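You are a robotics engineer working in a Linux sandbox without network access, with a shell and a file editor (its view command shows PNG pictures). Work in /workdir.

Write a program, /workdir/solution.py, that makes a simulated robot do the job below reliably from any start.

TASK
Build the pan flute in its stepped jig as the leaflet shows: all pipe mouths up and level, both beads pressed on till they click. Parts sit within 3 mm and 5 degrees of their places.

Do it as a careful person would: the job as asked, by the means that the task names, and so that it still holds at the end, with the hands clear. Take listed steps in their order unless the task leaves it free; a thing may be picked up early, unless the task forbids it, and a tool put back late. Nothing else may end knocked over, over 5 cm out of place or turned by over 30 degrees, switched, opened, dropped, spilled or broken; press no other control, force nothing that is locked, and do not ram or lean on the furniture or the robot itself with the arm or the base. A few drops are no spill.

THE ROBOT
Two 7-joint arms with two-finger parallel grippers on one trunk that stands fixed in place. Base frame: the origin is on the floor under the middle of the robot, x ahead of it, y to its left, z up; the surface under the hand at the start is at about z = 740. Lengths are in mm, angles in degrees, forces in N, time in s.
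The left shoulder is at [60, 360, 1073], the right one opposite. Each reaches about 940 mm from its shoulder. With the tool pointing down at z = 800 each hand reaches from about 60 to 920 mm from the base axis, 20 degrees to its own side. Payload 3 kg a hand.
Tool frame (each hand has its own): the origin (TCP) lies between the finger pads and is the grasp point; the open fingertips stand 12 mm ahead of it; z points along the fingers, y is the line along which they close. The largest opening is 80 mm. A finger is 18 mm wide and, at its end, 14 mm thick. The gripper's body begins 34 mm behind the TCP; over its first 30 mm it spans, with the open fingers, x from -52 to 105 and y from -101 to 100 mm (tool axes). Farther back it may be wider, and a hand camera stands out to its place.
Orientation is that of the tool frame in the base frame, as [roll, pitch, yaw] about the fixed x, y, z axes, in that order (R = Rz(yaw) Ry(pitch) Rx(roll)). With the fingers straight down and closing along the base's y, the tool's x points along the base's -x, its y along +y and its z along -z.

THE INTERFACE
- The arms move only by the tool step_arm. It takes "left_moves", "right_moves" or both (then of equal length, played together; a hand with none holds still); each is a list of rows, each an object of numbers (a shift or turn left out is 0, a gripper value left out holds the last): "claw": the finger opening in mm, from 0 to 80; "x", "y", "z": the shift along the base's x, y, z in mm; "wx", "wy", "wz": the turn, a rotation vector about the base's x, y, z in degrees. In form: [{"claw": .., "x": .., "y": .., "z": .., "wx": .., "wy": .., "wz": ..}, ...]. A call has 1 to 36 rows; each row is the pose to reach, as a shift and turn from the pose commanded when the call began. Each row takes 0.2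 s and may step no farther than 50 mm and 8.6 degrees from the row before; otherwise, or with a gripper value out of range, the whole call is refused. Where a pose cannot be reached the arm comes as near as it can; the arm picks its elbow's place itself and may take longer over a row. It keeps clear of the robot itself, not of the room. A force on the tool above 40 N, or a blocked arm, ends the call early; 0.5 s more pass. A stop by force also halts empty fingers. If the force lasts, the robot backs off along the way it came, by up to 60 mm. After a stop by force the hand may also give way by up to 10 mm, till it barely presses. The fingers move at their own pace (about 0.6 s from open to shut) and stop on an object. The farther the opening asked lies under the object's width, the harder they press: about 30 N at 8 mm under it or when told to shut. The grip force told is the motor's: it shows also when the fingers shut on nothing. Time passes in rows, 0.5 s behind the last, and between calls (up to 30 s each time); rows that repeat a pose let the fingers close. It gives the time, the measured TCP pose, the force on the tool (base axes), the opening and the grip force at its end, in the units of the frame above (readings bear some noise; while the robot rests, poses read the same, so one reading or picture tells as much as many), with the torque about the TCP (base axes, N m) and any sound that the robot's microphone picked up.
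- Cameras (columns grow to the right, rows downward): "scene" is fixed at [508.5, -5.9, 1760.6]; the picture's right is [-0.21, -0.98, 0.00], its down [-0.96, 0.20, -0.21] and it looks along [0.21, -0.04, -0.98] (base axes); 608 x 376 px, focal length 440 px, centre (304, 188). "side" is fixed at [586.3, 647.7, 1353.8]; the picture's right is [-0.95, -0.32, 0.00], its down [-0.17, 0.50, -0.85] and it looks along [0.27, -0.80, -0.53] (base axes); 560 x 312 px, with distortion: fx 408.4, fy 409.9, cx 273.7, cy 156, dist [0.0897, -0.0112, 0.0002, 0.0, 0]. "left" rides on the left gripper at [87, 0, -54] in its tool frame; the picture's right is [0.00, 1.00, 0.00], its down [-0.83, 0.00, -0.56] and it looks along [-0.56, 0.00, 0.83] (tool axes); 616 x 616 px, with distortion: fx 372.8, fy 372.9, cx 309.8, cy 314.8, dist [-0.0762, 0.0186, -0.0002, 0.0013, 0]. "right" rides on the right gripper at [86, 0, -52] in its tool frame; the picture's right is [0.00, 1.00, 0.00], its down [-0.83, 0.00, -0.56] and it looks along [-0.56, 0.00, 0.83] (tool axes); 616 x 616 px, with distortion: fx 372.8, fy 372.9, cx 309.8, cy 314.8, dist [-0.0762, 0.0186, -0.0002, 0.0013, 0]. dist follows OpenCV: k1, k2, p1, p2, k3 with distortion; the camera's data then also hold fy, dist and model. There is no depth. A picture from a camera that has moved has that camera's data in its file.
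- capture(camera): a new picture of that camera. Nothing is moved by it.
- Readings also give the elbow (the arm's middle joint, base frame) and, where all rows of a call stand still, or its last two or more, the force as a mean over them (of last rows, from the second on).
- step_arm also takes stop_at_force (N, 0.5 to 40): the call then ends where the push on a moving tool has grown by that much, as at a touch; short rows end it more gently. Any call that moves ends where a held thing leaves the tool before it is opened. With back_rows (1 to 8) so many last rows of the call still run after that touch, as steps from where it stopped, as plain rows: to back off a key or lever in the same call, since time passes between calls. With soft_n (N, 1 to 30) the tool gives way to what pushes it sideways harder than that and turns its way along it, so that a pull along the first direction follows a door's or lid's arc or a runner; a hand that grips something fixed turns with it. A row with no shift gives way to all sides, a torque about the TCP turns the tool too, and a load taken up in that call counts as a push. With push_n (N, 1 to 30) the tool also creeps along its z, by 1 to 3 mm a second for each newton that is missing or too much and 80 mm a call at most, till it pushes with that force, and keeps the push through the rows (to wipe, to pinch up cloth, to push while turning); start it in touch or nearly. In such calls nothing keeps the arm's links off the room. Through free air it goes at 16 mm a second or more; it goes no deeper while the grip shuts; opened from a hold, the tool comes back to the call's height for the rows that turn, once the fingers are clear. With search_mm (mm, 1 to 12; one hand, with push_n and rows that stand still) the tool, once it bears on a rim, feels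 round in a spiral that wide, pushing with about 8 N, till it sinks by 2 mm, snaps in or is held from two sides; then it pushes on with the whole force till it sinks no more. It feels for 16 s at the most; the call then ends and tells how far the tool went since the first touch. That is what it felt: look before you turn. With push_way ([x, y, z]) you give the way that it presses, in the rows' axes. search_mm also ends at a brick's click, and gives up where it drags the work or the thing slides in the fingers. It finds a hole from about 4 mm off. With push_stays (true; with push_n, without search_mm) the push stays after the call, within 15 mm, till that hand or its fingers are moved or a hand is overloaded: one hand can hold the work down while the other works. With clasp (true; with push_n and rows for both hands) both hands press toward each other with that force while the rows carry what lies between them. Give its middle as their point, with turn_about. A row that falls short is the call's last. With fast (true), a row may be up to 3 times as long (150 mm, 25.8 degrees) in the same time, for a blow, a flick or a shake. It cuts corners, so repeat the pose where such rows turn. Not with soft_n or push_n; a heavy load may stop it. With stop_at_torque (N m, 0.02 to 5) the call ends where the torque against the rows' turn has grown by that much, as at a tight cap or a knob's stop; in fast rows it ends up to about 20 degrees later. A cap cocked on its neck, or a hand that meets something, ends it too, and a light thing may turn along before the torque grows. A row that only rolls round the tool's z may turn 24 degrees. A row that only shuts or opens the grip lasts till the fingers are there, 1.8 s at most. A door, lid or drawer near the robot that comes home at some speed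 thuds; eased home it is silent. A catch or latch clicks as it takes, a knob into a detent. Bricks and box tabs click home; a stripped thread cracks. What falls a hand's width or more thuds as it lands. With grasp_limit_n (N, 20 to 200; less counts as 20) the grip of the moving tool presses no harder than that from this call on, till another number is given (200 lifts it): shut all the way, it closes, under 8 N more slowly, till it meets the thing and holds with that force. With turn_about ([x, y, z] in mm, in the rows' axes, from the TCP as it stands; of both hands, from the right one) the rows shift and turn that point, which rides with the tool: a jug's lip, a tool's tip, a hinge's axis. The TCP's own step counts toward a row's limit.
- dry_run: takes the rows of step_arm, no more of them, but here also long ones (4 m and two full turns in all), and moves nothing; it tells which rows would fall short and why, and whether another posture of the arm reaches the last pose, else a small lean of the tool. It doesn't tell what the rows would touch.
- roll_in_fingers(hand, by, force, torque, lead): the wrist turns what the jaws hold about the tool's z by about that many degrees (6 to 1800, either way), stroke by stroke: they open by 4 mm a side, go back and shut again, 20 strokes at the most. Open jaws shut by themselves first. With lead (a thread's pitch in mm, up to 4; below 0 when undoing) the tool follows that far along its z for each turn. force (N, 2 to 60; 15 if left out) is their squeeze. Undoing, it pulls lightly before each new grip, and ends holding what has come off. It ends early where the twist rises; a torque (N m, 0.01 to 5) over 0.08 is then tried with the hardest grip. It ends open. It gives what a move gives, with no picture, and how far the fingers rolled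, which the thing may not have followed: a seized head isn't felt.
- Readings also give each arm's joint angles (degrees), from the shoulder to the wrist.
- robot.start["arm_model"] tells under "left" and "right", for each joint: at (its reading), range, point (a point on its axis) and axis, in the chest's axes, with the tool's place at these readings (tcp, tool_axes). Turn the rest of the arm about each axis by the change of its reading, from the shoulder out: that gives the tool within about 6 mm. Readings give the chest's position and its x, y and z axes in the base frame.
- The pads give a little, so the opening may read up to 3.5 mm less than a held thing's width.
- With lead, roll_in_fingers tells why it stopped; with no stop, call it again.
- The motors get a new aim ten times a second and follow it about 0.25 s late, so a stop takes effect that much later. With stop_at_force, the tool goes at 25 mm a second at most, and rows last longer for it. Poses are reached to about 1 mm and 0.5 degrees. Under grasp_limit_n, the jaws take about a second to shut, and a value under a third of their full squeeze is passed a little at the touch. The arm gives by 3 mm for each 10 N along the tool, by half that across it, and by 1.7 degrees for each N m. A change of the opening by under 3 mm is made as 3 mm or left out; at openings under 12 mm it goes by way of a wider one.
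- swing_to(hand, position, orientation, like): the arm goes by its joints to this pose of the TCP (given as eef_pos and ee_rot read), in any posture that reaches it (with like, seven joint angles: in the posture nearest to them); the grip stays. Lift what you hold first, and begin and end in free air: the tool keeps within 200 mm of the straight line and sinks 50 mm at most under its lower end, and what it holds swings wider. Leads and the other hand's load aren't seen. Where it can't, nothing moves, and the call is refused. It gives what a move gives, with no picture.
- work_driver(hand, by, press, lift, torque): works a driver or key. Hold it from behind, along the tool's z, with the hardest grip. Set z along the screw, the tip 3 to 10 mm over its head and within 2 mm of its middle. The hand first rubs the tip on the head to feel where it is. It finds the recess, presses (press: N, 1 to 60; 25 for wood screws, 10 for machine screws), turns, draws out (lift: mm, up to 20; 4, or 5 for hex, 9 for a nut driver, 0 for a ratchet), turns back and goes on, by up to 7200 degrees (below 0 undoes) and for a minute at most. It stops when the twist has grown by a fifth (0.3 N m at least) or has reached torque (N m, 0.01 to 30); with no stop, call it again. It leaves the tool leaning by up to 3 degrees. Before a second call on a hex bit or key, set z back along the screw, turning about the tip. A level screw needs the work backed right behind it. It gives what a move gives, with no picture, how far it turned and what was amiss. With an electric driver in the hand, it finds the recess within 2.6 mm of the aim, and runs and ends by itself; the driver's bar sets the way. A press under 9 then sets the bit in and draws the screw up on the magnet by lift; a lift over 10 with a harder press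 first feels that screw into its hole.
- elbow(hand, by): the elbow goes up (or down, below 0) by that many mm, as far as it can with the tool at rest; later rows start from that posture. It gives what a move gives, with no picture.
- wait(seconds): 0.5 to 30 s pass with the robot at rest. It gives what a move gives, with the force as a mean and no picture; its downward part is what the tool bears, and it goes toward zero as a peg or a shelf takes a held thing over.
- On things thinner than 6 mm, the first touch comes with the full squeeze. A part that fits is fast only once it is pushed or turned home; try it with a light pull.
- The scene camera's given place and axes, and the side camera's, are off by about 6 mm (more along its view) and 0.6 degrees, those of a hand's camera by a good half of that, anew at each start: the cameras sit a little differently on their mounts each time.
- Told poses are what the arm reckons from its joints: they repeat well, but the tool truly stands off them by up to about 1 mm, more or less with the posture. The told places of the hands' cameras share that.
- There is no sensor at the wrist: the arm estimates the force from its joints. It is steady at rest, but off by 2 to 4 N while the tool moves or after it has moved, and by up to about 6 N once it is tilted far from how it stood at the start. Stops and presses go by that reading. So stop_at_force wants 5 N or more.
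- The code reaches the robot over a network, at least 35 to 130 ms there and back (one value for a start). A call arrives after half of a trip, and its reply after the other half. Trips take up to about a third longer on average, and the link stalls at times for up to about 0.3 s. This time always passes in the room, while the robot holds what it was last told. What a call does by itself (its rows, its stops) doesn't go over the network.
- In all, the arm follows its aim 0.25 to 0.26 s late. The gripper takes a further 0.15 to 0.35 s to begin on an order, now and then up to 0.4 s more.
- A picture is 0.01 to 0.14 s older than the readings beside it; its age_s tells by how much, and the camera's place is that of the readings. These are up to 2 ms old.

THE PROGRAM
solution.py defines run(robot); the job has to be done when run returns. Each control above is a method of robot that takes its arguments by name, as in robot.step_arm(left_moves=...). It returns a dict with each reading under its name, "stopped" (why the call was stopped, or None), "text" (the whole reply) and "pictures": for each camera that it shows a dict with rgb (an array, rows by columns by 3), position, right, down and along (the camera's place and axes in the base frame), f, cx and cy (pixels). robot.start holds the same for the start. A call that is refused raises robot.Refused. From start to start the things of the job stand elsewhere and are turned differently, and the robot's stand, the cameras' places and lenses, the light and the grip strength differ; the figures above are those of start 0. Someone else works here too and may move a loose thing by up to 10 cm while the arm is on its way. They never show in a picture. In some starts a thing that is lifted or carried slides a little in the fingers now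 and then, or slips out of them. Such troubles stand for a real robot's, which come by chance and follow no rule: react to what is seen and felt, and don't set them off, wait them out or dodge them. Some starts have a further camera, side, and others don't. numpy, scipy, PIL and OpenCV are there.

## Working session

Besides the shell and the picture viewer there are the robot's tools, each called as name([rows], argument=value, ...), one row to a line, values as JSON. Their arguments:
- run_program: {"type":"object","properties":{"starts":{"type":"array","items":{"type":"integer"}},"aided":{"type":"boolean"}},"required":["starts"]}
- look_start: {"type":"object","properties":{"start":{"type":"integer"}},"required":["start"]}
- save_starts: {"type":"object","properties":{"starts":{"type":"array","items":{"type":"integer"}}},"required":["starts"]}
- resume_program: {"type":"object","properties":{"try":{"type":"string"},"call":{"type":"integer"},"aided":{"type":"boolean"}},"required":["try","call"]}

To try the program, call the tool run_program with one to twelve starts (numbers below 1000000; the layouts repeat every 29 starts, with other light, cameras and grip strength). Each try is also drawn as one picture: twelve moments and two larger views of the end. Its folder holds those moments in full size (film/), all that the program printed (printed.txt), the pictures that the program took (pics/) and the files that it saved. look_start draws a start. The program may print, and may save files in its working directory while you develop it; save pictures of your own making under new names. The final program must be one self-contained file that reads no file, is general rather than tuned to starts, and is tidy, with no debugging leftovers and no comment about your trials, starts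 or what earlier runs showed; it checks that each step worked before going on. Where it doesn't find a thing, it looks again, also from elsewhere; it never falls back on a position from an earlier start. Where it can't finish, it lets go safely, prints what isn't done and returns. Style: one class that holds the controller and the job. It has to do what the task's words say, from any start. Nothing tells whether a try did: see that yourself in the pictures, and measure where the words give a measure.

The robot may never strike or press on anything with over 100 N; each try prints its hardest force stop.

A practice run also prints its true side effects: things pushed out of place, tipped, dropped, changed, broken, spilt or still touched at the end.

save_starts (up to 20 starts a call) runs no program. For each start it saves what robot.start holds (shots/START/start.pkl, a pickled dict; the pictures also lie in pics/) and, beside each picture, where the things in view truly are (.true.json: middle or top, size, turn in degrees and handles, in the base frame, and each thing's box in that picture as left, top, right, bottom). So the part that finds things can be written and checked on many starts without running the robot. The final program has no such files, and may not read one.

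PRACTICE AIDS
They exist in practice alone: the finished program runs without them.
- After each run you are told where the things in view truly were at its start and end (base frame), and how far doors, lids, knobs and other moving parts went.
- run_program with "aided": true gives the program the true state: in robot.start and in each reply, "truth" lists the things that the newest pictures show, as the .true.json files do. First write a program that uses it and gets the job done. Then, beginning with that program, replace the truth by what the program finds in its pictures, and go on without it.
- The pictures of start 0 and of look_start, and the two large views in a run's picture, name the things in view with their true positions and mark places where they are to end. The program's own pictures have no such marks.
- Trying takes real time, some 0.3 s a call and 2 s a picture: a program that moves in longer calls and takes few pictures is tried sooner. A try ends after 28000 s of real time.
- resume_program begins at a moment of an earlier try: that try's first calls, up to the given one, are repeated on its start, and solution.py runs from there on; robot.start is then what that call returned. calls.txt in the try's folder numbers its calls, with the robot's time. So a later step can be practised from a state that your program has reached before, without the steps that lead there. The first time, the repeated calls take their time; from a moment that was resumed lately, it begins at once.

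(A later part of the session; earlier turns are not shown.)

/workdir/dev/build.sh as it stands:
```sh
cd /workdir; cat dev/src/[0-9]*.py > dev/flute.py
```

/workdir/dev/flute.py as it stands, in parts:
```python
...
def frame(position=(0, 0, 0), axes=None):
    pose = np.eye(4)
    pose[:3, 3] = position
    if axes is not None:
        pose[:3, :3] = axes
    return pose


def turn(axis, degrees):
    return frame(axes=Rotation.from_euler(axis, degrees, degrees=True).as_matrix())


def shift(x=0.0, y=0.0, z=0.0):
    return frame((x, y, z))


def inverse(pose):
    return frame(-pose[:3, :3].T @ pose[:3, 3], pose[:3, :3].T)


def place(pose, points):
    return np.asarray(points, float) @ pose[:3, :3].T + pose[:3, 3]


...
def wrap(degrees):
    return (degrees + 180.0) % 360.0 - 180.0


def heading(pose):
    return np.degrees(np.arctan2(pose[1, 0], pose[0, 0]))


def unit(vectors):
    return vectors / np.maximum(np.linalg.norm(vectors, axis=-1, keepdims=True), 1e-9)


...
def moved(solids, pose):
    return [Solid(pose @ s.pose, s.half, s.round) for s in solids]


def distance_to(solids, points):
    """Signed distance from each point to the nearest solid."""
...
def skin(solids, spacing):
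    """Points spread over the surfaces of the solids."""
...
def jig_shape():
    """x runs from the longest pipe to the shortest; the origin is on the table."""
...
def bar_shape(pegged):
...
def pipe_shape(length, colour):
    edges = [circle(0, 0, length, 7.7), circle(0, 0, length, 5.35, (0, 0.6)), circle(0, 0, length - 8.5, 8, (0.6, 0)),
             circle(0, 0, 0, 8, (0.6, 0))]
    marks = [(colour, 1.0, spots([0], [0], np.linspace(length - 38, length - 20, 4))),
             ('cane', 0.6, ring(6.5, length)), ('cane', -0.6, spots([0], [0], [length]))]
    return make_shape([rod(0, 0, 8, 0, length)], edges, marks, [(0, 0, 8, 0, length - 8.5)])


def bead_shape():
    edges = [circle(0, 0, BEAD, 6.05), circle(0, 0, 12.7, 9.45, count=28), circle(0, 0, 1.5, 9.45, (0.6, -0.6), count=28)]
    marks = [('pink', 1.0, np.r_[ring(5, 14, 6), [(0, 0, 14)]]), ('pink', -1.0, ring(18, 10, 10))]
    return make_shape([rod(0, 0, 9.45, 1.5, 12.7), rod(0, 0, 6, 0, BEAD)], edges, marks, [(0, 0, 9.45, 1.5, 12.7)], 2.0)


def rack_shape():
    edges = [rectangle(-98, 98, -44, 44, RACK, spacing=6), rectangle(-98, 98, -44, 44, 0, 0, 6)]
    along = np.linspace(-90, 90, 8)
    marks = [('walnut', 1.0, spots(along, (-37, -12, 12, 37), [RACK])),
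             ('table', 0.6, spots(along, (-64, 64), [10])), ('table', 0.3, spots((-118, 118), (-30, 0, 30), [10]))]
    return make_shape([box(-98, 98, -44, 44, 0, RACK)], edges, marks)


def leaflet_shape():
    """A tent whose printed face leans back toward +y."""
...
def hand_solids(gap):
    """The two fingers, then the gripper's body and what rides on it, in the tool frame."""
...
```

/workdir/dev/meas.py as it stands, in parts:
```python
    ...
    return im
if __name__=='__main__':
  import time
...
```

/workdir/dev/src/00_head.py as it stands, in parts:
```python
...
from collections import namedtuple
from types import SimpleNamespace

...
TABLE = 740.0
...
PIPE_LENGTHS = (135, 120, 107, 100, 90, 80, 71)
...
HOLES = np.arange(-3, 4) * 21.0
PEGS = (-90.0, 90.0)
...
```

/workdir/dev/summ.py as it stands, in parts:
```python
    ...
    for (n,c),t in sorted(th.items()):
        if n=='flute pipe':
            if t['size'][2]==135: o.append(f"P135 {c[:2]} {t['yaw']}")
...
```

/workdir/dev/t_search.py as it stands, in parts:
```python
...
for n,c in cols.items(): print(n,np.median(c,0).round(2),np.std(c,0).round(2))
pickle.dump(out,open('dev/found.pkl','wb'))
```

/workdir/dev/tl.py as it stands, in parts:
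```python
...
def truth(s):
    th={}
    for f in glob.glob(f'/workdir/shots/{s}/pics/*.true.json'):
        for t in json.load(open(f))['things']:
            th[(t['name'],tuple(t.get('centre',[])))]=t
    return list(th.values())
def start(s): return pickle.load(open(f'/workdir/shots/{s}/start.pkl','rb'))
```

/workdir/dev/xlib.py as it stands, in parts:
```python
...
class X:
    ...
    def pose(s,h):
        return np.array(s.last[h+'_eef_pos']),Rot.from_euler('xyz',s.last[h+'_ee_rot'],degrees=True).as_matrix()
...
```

```bash
cd /workdir; cat > dev/src/50_arm.py <<'E'
# ---------------------------------------------------------------- the arm's geometry

def tool_axes(yaw, tilt=0.0):
    """Fingers down, camera looking toward yaw; a positive tilt points the fingers that way too."""
    return turn('z', yaw) @ turn('y', -tilt) @ np.diag([-1.0, 1.0, -1.0, 1.0])


def chain(arm, joints):
    """For rows of joint angles: each joint's point and axis, and the tool's pose."""
    axes, origin = np.tile(np.eye(3), (len(joints), 1, 1)), np.zeros((len(joints), 3))
    points, ways = [], []
    for k in range(7):
        points.append(axes @ arm.points[k] + origin)
        ways.append(axes @ arm.axes[k])
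        cross = np.cross(np.eye(3), arm.axes[k])
        angle = np.radians(joints[:, k] - arm.at[k])[:, None, None]
        axes = axes @ (np.eye(3) + np.sin(angle) * cross + (1 - np.cos(angle)) * cross @ cross)
        origin = points[k] - axes @ arm.points[k]
    link = np.tile(np.eye(4), (len(joints), 1, 1))
    link[:, :3, :3], link[:, :3, 3] = axes, origin
    return np.stack(points, 1), np.stack(ways, 1), link @ arm.tool


def solve_joints(arm, poses):
    """Joint angles with the elbow up for each pose, and a cost of that posture (infinite where out of reach)."""
    poses = np.reshape(poses, (-1, 4, 4))
    joints = np.tile(REST, (len(poses), 1))
    out = poses[:, :2, 3] - arm.points[0][:2]
    joints[:, 0] = np.degrees(np.arctan2(out[:, 1], out[:, 0])) * arm.axes[0][2]
    _, ways, tool = chain(arm, joints)
    spin = np.arctan2((np.cross(tool[:, :3, 1], poses[:, :3, 1]) * ways[:, 6]).sum(1), (tool[:, :3, 1] * poses[:, :3, 1]).sum(1))
    middle = arm.limits[6].mean()
    joints[:, 6] = middle + wrap(np.degrees(spin) - middle)
    for step in range(22):
        points, ways, tool = chain(arm, joints)
        error = np.c_[poses[:, :3, 3] - tool[:, :3, 3],
                      200 * Rotation.from_matrix(poses[:, :3, :3] @ tool[:, :3, :3].transpose(0, 2, 1)).as_rotvec()]
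        jacobian = np.concatenate([np.cross(ways, tool[:, None, :3, 3] - points), 200 * ways], 2)
        drift = np.radians(REST - joints) * (0.1, 0, 0.3, 0, 0.1, 0, 0) * (step < 14)
        wanted = error - (drift[:, None] @ jacobian)[:, 0]
        damping = 4 + 0.05 * (error ** 2).sum(1)[:, None, None]
        change = jacobian @ np.linalg.solve(jacobian.transpose(0, 2, 1) @ jacobian + damping * np.eye(6), wanted[..., None])
        joints = joints + np.clip(np.degrees(change[..., 0] + drift), -20, 20)
        joints[:, 3] = np.maximum(joints[:, 3], STRETCHED)
    room = np.minimum(joints - arm.limits[:, 0], arm.limits[:, 1] - joints)
    room[:, 3] = arm.limits[3, 1] - joints[:, 3]
    cost = (np.maximum(35 - room, 0) ** 2).sum(1) / 200 + np.maximum(62 - joints[:, 3], 0) ** 2 / 150
    cost += (joints[:, 4] / 80) ** 2 + ((joints[:, 6] - middle) / 250) ** 2
    return joints, np.where((np.linalg.norm(error, axis=1) < 0.5) & (room.min(1) > 6), cost, np.inf)


def link_points(arm, joints):
    """Points along the middle of the upper arm, the forearm and the wrist."""
    knots = chain(arm, joints[None])[0][0, [1, 3, 5, 6]]
    return np.concatenate([np.linspace(a, b, n) for a, b, n in zip(knots, knots[1:], (6, 10, 3))])


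@lru_cache(maxsize=None)
def hand_skin(gap):
    """Points on the fingers, and on the rest of the hand."""
    solids = hand_solids(gap)
    return skin(solids[:6], 5.0), np.r_[skin(solids[6:-2], 11.0), skin(solids[-2:], 24.0)]


def gap_to(solids, points, far=30.0):
    """The least distance between the points and the solids, if under far."""
    low, high = points.min(0) - far, points.max(0) + far
    best = far
    for s in solids:
        span = abs(s.pose[:3, :3]) @ s.half
        if (s.pose[:3, 3] + span > low).all() and (s.pose[:3, 3] - span < high).all():
            near = points[(abs(points - s.pose[:3, 3]) < span + best).all(1)]
            if len(near):
                best = min(best, distance_to([s], near).min())
    return best


def crowding(arm, pose, joints, gap, solids):
    """A cost for how near the hand and the arm come to the solids and the table; infinite where they would touch."""
    fingers, body = (place(pose, points) for points in hand_skin(gap))
    if fingers[:, 2].min() < TABLE + 1.2:
        return np.inf
    cost = 0.0
    for room, least, easy in ((lambda: gap_to(solids, fingers, 6), 1.8, 6),
                              (lambda: min(gap_to(solids, body, 14), body[:, 2].min() - TABLE), 3.5, 14),
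                              (lambda: gap_to(solids, link_points(arm, joints), 100), 72, 100)):
        free = room()
        if free < least:
            return np.inf
        cost += 2 * ((easy - free) / (easy - least)) ** 2 * (free < easy)
    return cost


def cheapest(arm, poses, costs, gap, solids, bound=np.inf):
    """The cost and the index of the best of the poses that the arm reaches freely, if it costs less than the bound."""
    joints, posture = solve_joints(arm, poses)
    costs, best = costs + posture, None
    for k in np.argsort(costs):
        if costs[k] >= bound:
            break
        total = costs[k] + crowding(arm, poses[k], joints[k], gap, solids)
        if total < bound:
            bound, best = total, k
    return (np.inf, None) if best is None else (bound, best)


def make_arm(start, name):
    model = start['arm_model'][name]
    chest = frame(start['chest position'], np.array(start['chest axes']).T)
    tool = frame(model['tcp'], Rotation.from_matrix(np.array(model['tool_axes']).T).as_matrix())
    return SimpleNamespace(name=name, at=np.array(model['at']), limits=np.array(model['range']), tool=chest @ tool,
                           points=place(chest, model['point']), axes=unit(np.array(model['axis']) @ chest[:3, :3].T))


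E
sed -i 's/^from types import SimpleNamespace/from functools import lru_cache\nfrom types import SimpleNamespace/; s/^EDGE_NOISE.*/&\nREST = np.array([0.0, 10.0, 0.0, 110.0, 0.0, 60.0, 0.0])\nSTRETCHED = 33.0     # the elbow joint at the edge of reach/' dev/src/00_head.py
sh dev/build.sh
cat > dev/t_reach.py <<'E'
import sys;sys.path.insert(0,'dev')
from flute import *; from tl import *; import time
J,PB,UB,BD,RK,LF=jig_shape(),bar_shape(1),bar_shape(0),bead_shape(),rack_shape(),leaflet_shape()
found=pickle.load(open('dev/found.pkl','rb'))
def P(c,a,z=740): return shift(c[0],c[1],z)@turn('z',a)
def low(t): return 12*np.cos(np.radians(t))+9*abs(np.sin(np.radians(t)))
def plan(arms,cls,syms,src,dst,rises,g0,g1,obs,own):
    best=(np.inf,None)
    for arm in arms:
      for c,(G,gc) in cls.items():
        if gc>=best[0]: continue
        if gap_to(own,place(G,hand_skin(g0)[1]))<4: continue
        a=np.array([src@S@G for S in syms]); ca,ka=cheapest(arm,a,np.zeros(len(a)),g0,obs,best[0]-gc)
        if ka is None: continue
        if dst is None: best=(gc+ca,(arm.name,c,round(heading(a[ka]@turn('y',180)))));continue
        b=np.array([shift(z=r)@dst@S@G for r in rises for S in syms]); cb,kb=cheapest(arm,b,np.repeat(np.array(rises)*.4,len(syms)),g1,obs,best[0]-gc-ca)
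        if kb is None: continue
        best=(gc+ca+cb,(arm.name[0],c,rises[kb//len(syms)]))
    return f'{best[0]:.1f}{best[1]}'.replace(' ','').replace("'",'')
def layout(s):
    th=truth(s); pipes={int(t['size'][2]):P(t['centre'],0,745) for t in th if t['name']=='flute pipe'}
    yaw=[t['yaw'] for t in th if t['name']=='flute pipe'][0]
    rack=P(pipes[135][:2,3],yaw)@shift(-22,-75,0); jig=rack@shift(205,55,0); rack=rack@turn('z',90)
    lf=[t for t in th if t['name']=='leaflet']
    leaf=P(lf[0]['centre'],lf[0]['yaw']) if lf else [T for sc,T in found[s]['leaf'] if abs(place(inverse(jig),T[:3,3])[0])<220][0]
    return th,pipes,rack,jig,leaf
if __name__=='__main__':
  for s in map(int,sys.argv[1:]):
    t0=time.time(); st=start(s); arms=[make_arm(st,h) for h in('left','right')]
    th,pipes,rack,jig,leaf=layout(s)
    g=lambda n:[P(t['centre'],t['yaw']) for t in th if n in t['name']]
    parts=[[PB,g('pegged')[0],jig@shift(z=92)]]+[[pipe_shape(L,'red'),pipes[L],jig@shift(x,0,155-L)] for L,x in zip(PIPE_LENGTHS,HOLES)]+[[UB,g('upper')[0],jig@shift(z=120)]]+[[BD,b,jig@shift(x,0,134)] for b,x in zip(g('bead'),PEGS)]
    o=[]
    for k,(sh,src,dst) in enumerate(parts):
        obs=moved(J.solids,jig)+moved(RK.solids,rack)+moved(LF.solids,leaf)+[x for j,p in enumerate(parts) if j!=k for x in moved(p[0].solids,p[2] if j<k else p[1])]
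        tilts=sorted((0,-10,-20,-30,-40,-48,10,20,30),key=abs)
        if k in(0,8):
            cls={(t,x):(shift(x,0,low(t)+2)@tool_axes(0,t),abs(t)/15+(x/35)**2) for t in tilts for x in(0,-25,25,-50,50)}
            o.append(plan(arms,cls,[np.eye(4),turn('z',180)],src,dst,(0,4) if k==0 else (0,6,12),44,35,obs,sh.solids))
        elif k<8:
            L=PIPE_LENGTHS[k-1]; cls={(t,d):(shift(0,0,L-d)@tool_axes(0,t),abs(t)/15+(10-d)/4) for t in tilts for d in(10,3)}
            o.append(plan(arms,cls,[turn('z',a) for a in range(0,360,15)],src,dst,(0,4,9),30,23,obs,sh.solids))
        else:
            cls={t:(shift(0,0,low(t)+2)@tool_axes(0,t),abs(t)/15) for t in tilts}
            sy=[turn('z',a) for a in range(0,360,15)]
            r=plan(arms,cls,sy,src,dst,(0,),34,26,obs,sh.solids)
            o.append(r if 'inf' not in r else 'pick:'+plan(arms,cls,sy,src,None,(0,),34,26,obs,sh.solids))
    print(s,jig[:2,3].round(),place(inverse(jig),leaf[:3,3])[:2].round(),'B',o[0],o[8],'P',*o[1:8],'b',*o[9:],round(time.time()-t0),flush=True)
E
export OMP_NUM_THREADS=1; (python3 dev/t_reach.py $(seq 0 14) > /tmp/a.txt & python3 dev/t_reach.py $(seq 15 28) > /tmp/b.txt; wait); cat /tmp/a.txt /tmp/b.txt
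```

```text
0 [765. -85.] [ 35. 309.] B 1.8(r,(10,-25),0) 1.2(r,(0,0),0) P 0.7(l,(10,10),0) 0.2(r,(0,10),0) 2.7(l,(20,10),0) 0.4(r,(0,10),0) 1.4(r,(10,10),0) 0.2(r,(0,10),0) 1.6(r,(20,10),0) b pick:infNone 2.5(r,10,0) 6
1 [765. -35.] [-123.  269.] B 0.2(r,(0,0),0) 1.2(r,(0,0),0) P 0.1(l,(0,10),0) 0.8(l,(0,10),0) 1.2(l,(10,10),0) 1.0(r,(10,10),0) 2.5(l,(20,10),0) 0.9(r,(10,10),0) 2.7(r,(30,10),0) b 2.9(l,10,0) 1.9(r,0,0) 5
2 [ 765. -135.] [ 25. 269.] B 0.0(r,(0,0),0) 1.7(r,(0,-25),0) P 1.4(r,(20,10),0) 0.2(r,(0,10),0) 1.5(r,(20,10),0) 0.2(r,(0,10),0) 0.9(r,(0,10),0) 0.2(r,(0,10),0) 0.8(r,(10,10),0) b 2.6(r,10,0) 3.4(r,20,0) 6
3 [765. -35.] [ 29. 269.] B 0.1(r,(0,0),0) 3.3(r,(10,-25),0) P 0.1(l,(0,10),0) 0.7(l,(0,10),0) 1.2(l,(10,10),0) 1.0(r,(10,10),0) 2.5(l,(20,10),0) 0.9(r,(10,10),0) 2.7(r,(30,10),0) b pick:infNone pick:infNone 5
4 [515. -65.] [ 20. 262.] B infNone 1.4(l,(0,0),0) P 0.0(r,(0,10),0) 0.3(r,(0,10),0) 0.3(r,(0,10),0) 0.3(l,(0,10),0) 0.3(r,(0,10),0) 0.3(r,(0,10),0) 0.3(r,(0,10),0) b 1.9(r,0,0) 1.9(l,0,0) 2
5 [515. -65.] [-96. 293.] B infNone 1.3(r,(0,0),0) P 0.0(r,(0,10),0) 0.3(r,(0,10),0) 0.3(r,(0,10),0) 0.3(l,(0,10),0) 0.3(r,(0,10),0) 0.3(r,(0,10),0) 0.3(r,(0,10),0) b 1.9(r,0,0) 5.2(l,-20,0) 3
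6 [765. -35.] [-19. 317.] B 0.1(r,(0,0),0) 1.2(r,(0,0),0) P 0.1(l,(0,10),0) 0.7(l,(0,10),0) 1.2(l,(10,10),0) 1.0(r,(10,10),0) 2.5(l,(20,10),0) 0.9(r,(10,10),0) 2.7(r,(30,10),0) b 1.9(l,0,0) 2.4(r,0,0) 5
7 [515.  35.] [-85. 293.] B 3.2(r,(10,-50),0) 1.3(r,(0,0),0) P 0.0(l,(0,10),0) 0.3(l,(0,10),0) 0.3(l,(0,10),0) 0.3(l,(0,10),0) 0.3(r,(0,10),0) 0.3(l,(0,10),0) 0.3(l,(0,10),0) b 2.6(r,10,0) 2.2(l,0,0) 3
8 [765. -85.] [-173.  277.] B infNone 1.8(r,(0,-25),0) P 2.6(l,(20,10),0) 2.9(r,(-30,10),0) 2.9(r,(-30,10),0) 0.8(r,(10,10),0) 1.7(r,(20,10),0) 0.2(r,(0,10),0) 1.6(r,(20,10),0) b 5.5(r,20,0) 1.9(r,0,0) 9
9 [765. -85.] [-133.  293.] B 1.4(r,(10,-25),0) 1.2(r,(0,0),0) P 0.7(l,(10,10),0) 0.2(r,(0,10),0) 2.7(l,(20,10),0) 0.4(r,(0,10),0) 1.4(r,(10,10),0) 0.2(r,(0,10),0) 1.6(r,(20,10),0) b 2.6(r,10,0) 2.5(r,10,0) 6
10 [515.  35.] [ 15. 278.] B 4.7(l,(0,50),0) 1.3(r,(0,0),0) P 0.0(l,(0,10),0) 0.3(l,(0,10),0) 0.3(l,(0,10),0) 0.3(l,(0,10),0) 0.3(r,(0,10),0) 0.3(l,(0,10),0) 0.3(l,(0,10),0) b 3.6(l,10,0) 3.4(r,10,0) 3
11 [815. -35.] [ 85. 315.] B 2.8(r,(20,-25),0) 4.9(r,(10,-50),0) P 1.5(l,(20,10),0) 3.7(l,(20,10),0) 5.2(l,(20,10),0) 3.8(r,(30,10),0) 7.9(l,(30,10),0) 2.4(r,(20,10),0) 7.5(r,(-40,10),0) b 3.2(l,10,0) 2.7(r,10,0) 8
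12 [815. -35.] [-115.  315.] B 2.7(r,(20,-25),0) 4.9(r,(10,-50),0) P 1.5(l,(20,10),0) 3.7(l,(20,10),0) 5.2(l,(20,10),0) 3.8(r,(30,10),0) 7.9(l,(30,10),0) 2.4(r,(20,10),0) 7.6(r,(-40,10),0) b pick:infNone 3.3(r,20,0) 8
13 [ 815. -135.] [-47. 307.] B 0.6(r,(0,0),0) 1.7(r,(0,0),0) P 2.6(r,(30,10),0) 1.4(r,(10,10),0) 3.7(r,(-30,10),0) 0.8(r,(10,10),0) 1.8(r,(20,10),0) 0.8(r,(10,10),0) 1.6(r,(20,10),0) b 3.3(r,10,0) 1.9(r,0,0) 6
14 [515. -65.] [-108.  259.] B 0.2(r,(0,0),0) 1.4(r,(0,0),0) P 0.0(r,(0,10),0) 0.3(r,(0,10),0) 0.3(r,(0,10),0) 0.3(l,(0,10),0) 0.3(r,(0,10),0) 0.3(r,(0,10),0) 0.3(r,(0,10),0) b pick:infNone 2.1(r,0,0) 3
15 [515. -65.] [-66. 258.] B 0.2(r,(0,0),0) 3.0(r,(-10,25),0) P 0.0(r,(0,10),0) 0.3(r,(0,10),0) 0.3(r,(0,10),0) 0.3(l,(0,10),0) 0.3(r,(0,10),0) 0.3(r,(0,10),0) 0.3(r,(0,10),0) b 3.4(r,-20,0) 5.4(l,-30,0) 3
16 [ 765. -135.] [-127.  277.] B 0.0(r,(0,0),0) 3.3(r,(0,-50),0) P 1.4(r,(20,10),0) 0.2(r,(0,10),0) 1.5(r,(20,10),0) 0.2(r,(0,10),0) 0.9(r,(0,10),0) 0.2(r,(0,10),0) 0.8(r,(10,10),0) b 2.7(l,10,0) 2.2(r,0,0) 6
17 [ 765. -135.] [-119.  261.] B 1.4(r,(10,-25),0) 1.2(r,(0,0),0) P 1.4(r,(20,10),0) 0.2(r,(0,10),0) 1.5(r,(20,10),0) 0.2(r,(0,10),0) 0.9(r,(0,10),0) 0.2(r,(0,10),0) 0.8(r,(10,10),0) b 4.5(l,10,0) 1.9(r,0,0) 6
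18 [815. -35.] [ 29. 267.] B 4.1(r,(10,-25),0) 4.9(r,(10,-50),0) P 1.5(l,(20,10),0) 3.7(l,(20,10),0) 5.2(l,(20,10),0) 3.7(r,(30,10),0) 7.9(l,(30,10),0) 2.4(r,(20,10),0) 7.5(r,(-40,10),0) b 4.1(l,20,0) 2.5(r,10,0) 8
19 [765. -85.] [-61. 309.] B 0.6(r,(0,-25),0) 1.2(r,(0,0),0) P 0.7(l,(10,10),0) 0.2(r,(0,10),0) 2.7(l,(20,10),0) 0.4(r,(0,10),0) 1.4(r,(10,10),0) 0.2(r,(0,10),0) 1.6(r,(20,10),0) b pick:infNone 1.9(r,0,0) 5
20 [765.  15.] [-81. 261.] B 1.0(r,(0,-25),0) 2.1(r,(0,-25),0) P 0.0(l,(0,10),0) 0.2(l,(0,10),0) 0.2(l,(0,10),0) 0.5(l,(0,10),0) 1.1(l,(10,10),0) 1.5(l,(10,10),0) 2.2(l,(10,10),0) b 2.8(l,10,0) 1.9(r,0,0) 3
21 [ 515. -165.] [ 23. 260.] B 0.8(l,(0,-25),0) 1.4(l,(0,0),0) P 0.0(r,(0,10),0) 0.3(r,(0,10),0) 0.3(r,(0,10),0) 0.3(r,(0,10),0) 0.3(r,(0,10),0) 0.4(l,(0,10),0) 0.8(r,(0,10),0) b 2.0(l,0,0) 2.0(l,0,0) 2
22 [565. -15.] [-61. 240.] B 0.4(l,(0,0),0) 1.3(l,(0,0),0) P 0.0(r,(0,10),0) 0.3(l,(0,10),0) 1.0(r,(10,10),0) 0.4(l,(0,10),0) 0.4(l,(0,10),0) 0.3(l,(0,10),0) 1.0(l,(10,10),0) b pick:infNone pick:infNone 3
23 [515.  35.] [ 57. 266.] B 0.2(l,(0,0),0) 1.4(r,(0,0),0) P 0.0(l,(0,10),0) 0.3(l,(0,10),0) 0.3(l,(0,10),0) 0.3(l,(0,10),0) 0.3(r,(0,10),0) 0.3(l,(0,10),0) 0.3(l,(0,10),0) b 1.9(l,0,0) 3.3(l,-10,0) 3
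24 [765. -85.] [ -5. 277.] B 0.7(r,(0,-25),0) 1.2(r,(0,0),0) P 0.7(l,(10,10),0) 0.2(r,(0,10),0) 2.7(l,(20,10),0) 0.4(r,(0,10),0) 1.4(r,(10,10),0) 0.2(r,(0,10),0) 1.6(r,(20,10),0) b 2.5(l,10,0) 3.2(r,20,0) 6
25 [515. -65.] [-82. 250.] B 0.3(r,(0,0),0) 1.4(r,(0,0),0) P 0.0(r,(0,10),0) 0.3(r,(0,10),0) 0.3(r,(0,10),0) 0.3(l,(0,10),0) 0.3(r,(0,10),0) 0.3(r,(0,10),0) 0.3(r,(0,10),0) b 1.9(l,0,0) pick:infNone 2
26 [515.  35.] [ 35. 270.] B 3.1(r,(0,50),0) 1.3(r,(0,0),0) P 0.0(l,(0,10),0) 0.3(l,(0,10),0) 0.3(l,(0,10),0) 0.3(l,(0,10),0) 0.3(r,(0,10),0) 0.3(l,(0,10),0) 0.3(l,(0,10),0) b 1.9(l,0,0) 4.6(l,-10,0) 3
27 [ 765. -185.] [-97. 293.] B 0.0(r,(0,0),0) 1.2(r,(0,0),0) P 0.7(r,(10,10),0) 0.2(r,(0,10),0) 0.8(r,(10,10),0) 0.2(r,(0,10),0) 0.2(r,(0,10),0) 0.2(r,(0,10),0) 0.2(r,(0,10),0) b pick:infNone 2.2(r,0,0) 7
28 [ 765. -135.] [ -7. 253.] B 2.2(r,(10,-25),0) 1.2(r,(0,0),0) P 1.4(r,(20,10),0) 0.2(r,(0,10),0) 1.5(r,(20,10),0) 0.2(r,(0,10),0) 0.9(r,(0,10),0) 0.2(r,(0,10),0) 0.8(r,(10,10),0) b 1.9(r,0,0) 4.8(r,20,0) 6
```

```bash
cd /workdir; ls; ls dev dev/src runs; cat dev/build.sh; cat dev/src/00_head.py dev/src/10_geometry.py dev/src/20_shapes.py
```

```text
dev
pics
runs
shots
solution.py
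start0
v
dev:
__pycache__
ba.py
build.sh
crop.py
flute.py
found.pkl
geo.py
he4.npy
meas.py
meas2.py
mont.py
old
src
summ.py
summ.txt
t_reach.py
t_search.py
tl.py
xlib.py

dev/src:
00_head.py
10_geometry.py
20_shapes.py
30_edges.py
40_search.py
50_arm.py

runs:
003_start4
004_start4
005_start12
cd /workdir; cat dev/src/[0-9]*.py > dev/flute.py
"""Builds the pan flute in its stepped jig, in the order of the leaflet. Lengths are in mm, angles in degrees."""
from collections import namedtuple
from functools import lru_cache
from types import SimpleNamespace

import cv2
import numpy as np
from scipy.optimize import least_squares
from scipy.spatial.transform import Rotation

Solid = namedtuple('Solid', 'pose half round')

TABLE = 740.0
UP = np.array([0.0, 0.0, 1.0])
PIPE_LENGTHS = (135, 120, 107, 100, 90, 80, 71)
PIPE_COLOURS = ('red', 'orange', 'yellow', 'green', 'teal', 'blue', 'purple')
HOLES = np.arange(-3, 4) * 21.0
PEGS = (-90.0, 90.0)
POST = 92.0          # the jig's posts, above the table
STEP_TOP = 161.0     # a step's top plus the length of its pipe
BAR, COLLAR, PIN, BEAD, RACK = 14.0, 28.0, 54.0, 17.0, 35.0
EDGE_NOISE = 1.0     # pixels
REST = np.array([0.0, 10.0, 0.0, 110.0, 0.0, 60.0, 0.0])
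STRETCHED = 33.0     # the elbow joint at the edge of reach

# Colours against the table's, as logarithms: brightness, red over green, blue over green; then their spreads.
COLOURS = {
    'table': (0, 0, 0, 0.45, 0.08, 0.08),
    'maple': (0.3, -0.2, 0.2, 0.35, 0.08, 0.1),
    'walnut': (-0.8, 0.15, 0.25, 0.35, 0.15, 0.15),
    'ebony': (-1.1, -0.25, 0.35, 0.45, 0.15, 0.15),
    'ivory': (0.55, -0.25, 0.35, 0.25, 0.08, 0.1),
    'paper': (0.4, -0.25, 0.3, 0.3, 0.08, 0.1),
    'pink': (0.25, 0.05, 0.45, 0.4, 0.12, 0.12),
    'cane': (0.15, -0.05, 0, 0.4, 0.1, 0.12),
    'red': (-0.9, 0.9, 0.3, 0.4, 0.25, 0.15),
    'orange': (-0.4, 0.4, -0.1, 0.4, 0.15, 0.15),
    'yellow': (-0.4, 0, -0.4, 0.4, 0.12, 0.15),
    'green': (-1.1, -0.5, 0, 0.4, 0.15, 0.15),
    'teal': (-0.7, -0.8, 0.3, 0.4, 0.2, 0.15),
    'blue': (-0.8, -0.4, 0.8, 0.4, 0.15, 0.2),
    'purple': (-1.1, 0.2, 0.8, 0.4, 0.2, 0.2),
}


# ---------------------------------------------------------------- poses and solids

def frame(position=(0, 0, 0), axes=None):
    pose = np.eye(4)
    pose[:3, 3] = position
    if axes is not None:
        pose[:3, :3] = axes
    return pose


def turn(axis, degrees):
    return frame(axes=Rotation.from_euler(axis, degrees, degrees=True).as_matrix())


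def shift(x=0.0, y=0.0, z=0.0):
    return frame((x, y, z))


def inverse(pose):
    return frame(-pose[:3, :3].T @ pose[:3, 3], pose[:3, :3].T)


def place(pose, points):
    return np.asarray(points, float) @ pose[:3, :3].T + pose[:3, 3]


def from_twist(twist):
    """Pose from a shift in mm and a rotation vector in degrees."""
    return frame(twist[:3], Rotation.from_rotvec(twist[3:], degrees=True).as_matrix())


def to_twist(pose):
    return np.r_[pose[:3, 3], Rotation.from_matrix(pose[:3, :3]).as_rotvec(degrees=True)]


def wrap(degrees):
    return (degrees + 180.0) % 360.0 - 180.0


def heading(pose):
    return np.degrees(np.arctan2(pose[1, 0], pose[0, 0]))


def unit(vectors):
    return vectors / np.maximum(np.linalg.norm(vectors, axis=-1, keepdims=True), 1e-9)


def box(x0, x1, y0, y1, z0, z1, pose=np.eye(4)):
    low, high = np.array([x0, y0, z0], float), np.array([x1, y1, z1], float)
    return Solid(pose @ frame((low + high) / 2), abs(high - low) / 2, False)


def rod(x, y, radius, z0, z1, pose=np.eye(4)):
    return Solid(pose @ shift(x, y, (z0 + z1) / 2), np.array([radius, radius, abs(z1 - z0) / 2]), True)


def moved(solids, pose):
    return [Solid(pose @ s.pose, s.half, s.round) for s in solids]


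def distance_to(solids, points):
    """Signed distance from each point to the nearest solid."""
    best = np.full(points.shape[:-1], 1e4)
    for s in solids:
        local = np.abs((points - s.pose[:3, 3]) @ s.pose[:3, :3])
        x, y, z = np.moveaxis(local, -1, 0)
        parts = ([np.hypot(x, y) - s.half[0]] if s.round else [x - s.half[0], y - s.half[1]]) + [z - s.half[2]]
        outside = np.sqrt(sum(np.maximum(p, 0) ** 2 for p in parts))
        best = np.minimum(best, outside + np.minimum(np.maximum.reduce(parts), 0))
    return best


def hidden(solids, points, eye):
    """Tells for each point whether a solid lies between it and the eye."""
    blocked = np.zeros(len(points), bool)
    for s in solids:
        start = (eye - s.pose[:3, 3]) @ s.pose[:3, :3]
        way = (points - eye) @ s.pose[:3, :3] + 1e-9
        near, far = np.zeros(len(points)), np.ones(len(points))
        for k in (2,) if s.round else (0, 1, 2):
            a, b = (-s.half[k] - start[k]) / way[:, k], (s.half[k] - start[k]) / way[:, k]
            near, far = np.maximum(near, np.minimum(a, b)), np.minimum(far, np.maximum(a, b))
        if s.round:
            square = way[:, 0] ** 2 + way[:, 1] ** 2
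            middle = -(way[:, :2] @ start[:2]) / square
            span = np.sqrt(np.maximum(middle ** 2 - (start[:2] @ start[:2] - s.half[0] ** 2) / square, 0))
            near, far = np.maximum(near, middle - span), np.minimum(far, middle + span)
        blocked |= near < far
    return blocked


def skin(solids, spacing):
    """Points spread over the surfaces of the solids."""
    points = []
    for s in solids:
        x, y, z = (np.linspace(-h, h, int(np.ceil(2 * h / spacing)) + 1) for h in s.half)
        grid = np.stack(np.meshgrid(x, y, z, indexing='ij'), -1).reshape(-1, 3)
        if s.round:
            angle = np.linspace(0, 2 * np.pi, max(8, int(2 * np.pi * s.half[0] / spacing)), endpoint=False)
            wall = np.array([[s.half[0] * np.cos(a), s.half[0] * np.sin(a), h] for a in angle for h in z])
            grid = np.r_[wall, grid[(np.hypot(*grid[:, :2].T) < s.half[0]) & (abs(grid[:, 2]) > s.half[2] - 1e-6)]]
        else:
            grid = grid[(abs(grid) > s.half - 1e-6).any(1)]
        points.append(place(s.pose, grid))
    return np.concatenate(points)


# ---------------------------------------------------------------- the shapes of the things
# A shape has solids, edge samples, flanks (upright round walls) and marks (points of known colour).
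# An edge sample is a row of: point, tangent, a step into free air, and a direction with the least
# cosine between it and the line of sight at which the edge shows.

def line(start, end, out, facing=UP, least=-2.0, spacing=4.0):
    start, end = np.array(start, float), np.array(end, float)
    count = max(2, int(np.linalg.norm(end - start) / spacing))
    points = start + ((np.arange(count) + 0.7) / (count + 0.4))[:, None] * (end - start)
    return np.c_[points, np.tile(np.r_[unit(end - start), 0.6 * np.array(out), facing, least], (count, 1))]


def rectangle(x0, x1, y0, y1, z, rise=1, spacing=4.0):
    return np.concatenate([line((x0, y, z), (x1, y, z), (0, s, rise), spacing=spacing) for y, s in ((y0, -1), (y1, 1))]
                          + [line((x, y0, z), (x, y1, z), (s, 0, rise), spacing=spacing) for x, s in ((x0, -1), (x1, 1))])


def circle(x, y, z, radius, step=(0.6, 0.6), facing=(0, 1), least=-2.0, count=20):
    """step and facing are given as (outward, upward)."""
    angle = (np.arange(count) + 0.5) * 2 * np.pi / count
    out = np.c_[np.cos(angle), np.sin(angle), np.zeros(count)]
    return np.c_[(x, y, z) + radius * out, np.cross(UP, out), step[0] * out + step[1] * UP,
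                 unit(facing[0] * out + facing[1] * UP), np.full(count, least)]


def bore(x, z, radius, chamfer, up=1, count=20):
    """The rim of a chamfered hole: the chamfer's inner edge, or its outer one where that hides it."""
    return np.r_[circle(x, 0, z - up * chamfer, radius, (0, up * (chamfer + 0.5)), (-1, up), 0.05, count),
                 circle(x, 0, z, radius + chamfer, (0, up * 0.5), (1, -up), 0.05, count)]


def spots(xs, ys, zs):
    return np.array([(x, y, z) for x in xs for y in ys for z in zs], float)


def ring(radius, z, count=8):
    return circle(0, 0, z, radius, count=count)[:, :3]


def make_shape(solids, edges, marks, flanks=(), spacing=3.0):
    return SimpleNamespace(solids=solids, edges=np.concatenate(edges), marks=marks, flanks=flanks, spacing=spacing)


def jig_shape():
    """x runs from the longest pipe to the shortest; the origin is on the table."""
    solids = [box(-124, 124, -44.5, 44.5, 0, 12)]
    edges = [rectangle(-124, 124, -44.5, 44.5, 12, spacing=6)]
    for x, length in zip(HOLES, PIPE_LENGTHS):
        top = STEP_TOP - length
        solids.append(box(x - 10.5, x + 10.5, -16, 16, 12, top))
        edges += [rectangle(x - 10.5, x + 10.5, -16, 16, top), bore(x, top, 8.65, 0.9, count=14)]
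    for s in (-1, 1):
        solids += [box(s * 78, s * 111.7, -20.8, 20.8, 12, POST), box(s * 104.5, s * 111.7, -20.8, 20.8, POST, POST + 5)]
        edges += [line((s * 78, -20.8, POST), (s * 78, 20.8, POST), (-s, 0, 1)),
                  line((s * 111.7, -20.8, POST), (s * 111.7, 20.8, POST), (s, 0, 0)),
                  line((s * 104.5, -14.6, POST), (s * 104.5, 14.6, POST), (-s, 0, 1)),
                  line((s * 104.5, -14.6, POST + 5), (s * 104.5, 14.6, POST + 5), (-s, 0, 1), (s, 0, 0), 0.05)]
        for t in (-1, 1):
            solids.append(box(s * 84.5, s * 104.5, t * 14.6, t * 20.8, POST, POST + 5))
            edges += [line((s * 78, t * 20.8, POST), (s * 111.7, t * 20.8, POST), (0, t, 0)),
                      line((s * 84.5, t * 14.6, POST), (s * 104.5, t * 14.6, POST), (0, -t, 1)),
                      line((s * 84.5, t * 14.6, POST + 5), (s * 104.5, t * 14.6, POST + 5), (0, -t, 1), (0, t, 0), 0.05),
                      circle(s * 116, t * 36, 12.5, 3.3, count=10)]
            edges += [line((s * x, t * 20.8, 12), (s * x, t * 20.8, POST), (s * o, t, 0), spacing=6)
                      for x, o in ((78, -1), (111.7, 1))]
    steps = np.concatenate([spots([x], (-12, 12), [STEP_TOP - n]) for x, n in zip(HOLES, PIPE_LENGTHS)])
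    rim = np.linspace(-110, 110, 9)
    marks = [('maple', 1.0, steps), ('maple', 0.6, spots((-95, -84, 84, 95), (-8, 8), [POST])),
             ('walnut', 1.0, spots(rim, (-38, 38), [12])),
             ('walnut', 0.4, np.r_[spots((-108, 108), (-12, 0, 12), [POST + 5]), spots((-95, 95), (-18, 18), [POST + 5])]),
             ('walnut', -0.5, np.r_[spots(rim, (-60, 60), [0]), spots((-138, 138), (-30, 0, 30), [0])])]
    return make_shape(solids, edges, marks)


def bar_shape(pegged):
    solids = [box(-104, 104, -14, 14, 0, BAR)]
    edges = [rectangle(-104, 104, -14, 14, BAR), rectangle(-104, 104, -14, 14, 0, -1, 6)]
    edges += [bore(x, z, 8.6, 1.4, up) for x in HOLES for z, up in ((BAR, 1), (0, -1))]
    flanks = []
    for x in PEGS:
        if pegged:
            solids += [rod(x, 0, 6.4, BAR, COLLAR), rod(x, 0, 3.1, COLLAR, PIN)]
            flanks += [(x, 0, 6.4, BAR, COLLAR), (x, 0, 3.1, COLLAR, PIN)]
            edges += [circle(x, 0, COLLAR, 6.4, count=14), circle(x, 0, BAR, 6.4, count=14), circle(x, 0, PIN, 3.1, count=10)]
        else:
            edges += [bore(x, z, 4.0, 1.3, up, 14) for z, up in ((BAR, 1), (0, -1))]
    colour, along = 'ebony' if pegged else 'ivory', np.linspace(-94.5, 94.5, 10)
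    marks = [(colour, 1.0, np.r_[spots(along, (-10, 10), [BAR]), spots((-100, 100), [0], [BAR])]),
             (colour, -0.6, spots(along, (-27, 27), [7])), (colour, -0.4, spots((-117, 117), (-8, 0, 8), [7]))]
    if pegged:
        marks += [(colour, -0.3, spots(PEGS, [0], [COLLAR - 4])), (colour, 0.4, spots(HOLES, [0], [BAR]))]
    else:
        marks += [(colour, -0.6, spots(HOLES, [0], [BAR]))]
    return make_shape(solids, edges, marks, flanks)


def pipe_shape(length, colour):
    edges = [circle(0, 0, length, 7.7), circle(0, 0, length, 5.35, (0, 0.6)), circle(0, 0, length - 8.5, 8, (0.6, 0)),
             circle(0, 0, 0, 8, (0.6, 0))]
    marks = [(colour, 1.0, spots([0], [0], np.linspace(length - 38, length - 20, 4))),
             ('cane', 0.6, ring(6.5, length)), ('cane', -0.6, spots([0], [0], [length]))]
    return make_shape([rod(0, 0, 8, 0, length)], edges, marks, [(0, 0, 8, 0, length - 8.5)])


def bead_shape():
    edges = [circle(0, 0, BEAD, 6.05), circle(0, 0, 12.7, 9.45, count=28), circle(0, 0, 1.5, 9.45, (0.6, -0.6), count=28)]
    marks = [('pink', 1.0, np.r_[ring(5, 14, 6), [(0, 0, 14)]]), ('pink', -1.0, ring(18, 10, 10))]
    return make_shape([rod(0, 0, 9.45, 1.5, 12.7), rod(0, 0, 6, 0, BEAD)], edges, marks, [(0, 0, 9.45, 1.5, 12.7)], 2.0)


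def rack_shape():
    edges = [rectangle(-98, 98, -44, 44, RACK, spacing=6), rectangle(-98, 98, -44, 44, 0, 0, 6)]
    along = np.linspace(-90, 90, 8)
    marks = [('walnut', 1.0, spots(along, (-37, -12, 12, 37), [RACK])),
             ('table', 0.6, spots(along, (-64, 64), [10])), ('table', 0.3, spots((-118, 118), (-30, 0, 30), [10]))]
    return make_shape([box(-98, 98, -44, 44, 0, RACK)], edges, marks)


def leaflet_shape():
    """A tent whose printed face leans back toward +y."""
    face = shift(0, -98, 0) @ turn('x', -29)
    corners = place(face, [(-210, 0, 0), (210, 0, 0), (210, 0, 303), (-210, 0, 303)])
    edges = [line(a, b, (0, -4, 4), spacing=10) for a, b in zip(corners, np.roll(corners, 1, 0))]
    across = np.linspace(-195, 195, 9)
    marks = [('paper', 1.0, place(face, spots(across, [0], (12, 40, 120, 220)))),
             ('table', 0.6, spots(across, [-114], [0])),
             ('paper', -0.4, place(face, spots((-226, 226), [0], (12, 40, 120))))]
    solids = [box(-210, 210, 0, 40, 0, 303, face), box(-210, 210, 0, 96, 0, 150), box(-210, 210, 45, 96, 0, 265)]
    return make_shape(solids, edges, marks)


def hand_solids(gap):
    """The two fingers, then the gripper's body and what rides on it, in the tool frame."""
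    solids = []
    for s in (-1, 1):
        g = gap / 2
        solids += [box(-9, 9, s * g, s * (g + 14.5), -7, 12), box(-10, 10, s * (g + 6), s * (g + 21), -15, -7),
                   box(-11, 11, s * (g + 10), s * (g + 27.5), -34, -15)]
    return solids + [box(-21, 21, -101, 101, -60, -34), box(-29, 29, -104, 104, -104, -60), box(-52, -28, -18, 18, -83, -45),
                     box(-14, 14, -18, 18, -13, 13, shift(88, 0, -66) @ turn('y', -34)), box(20, 85, -8, 8, -100, -72),
                     rod(0, 0, 90, -150, -108), rod(0, 0, 55, -290, -150)]
```

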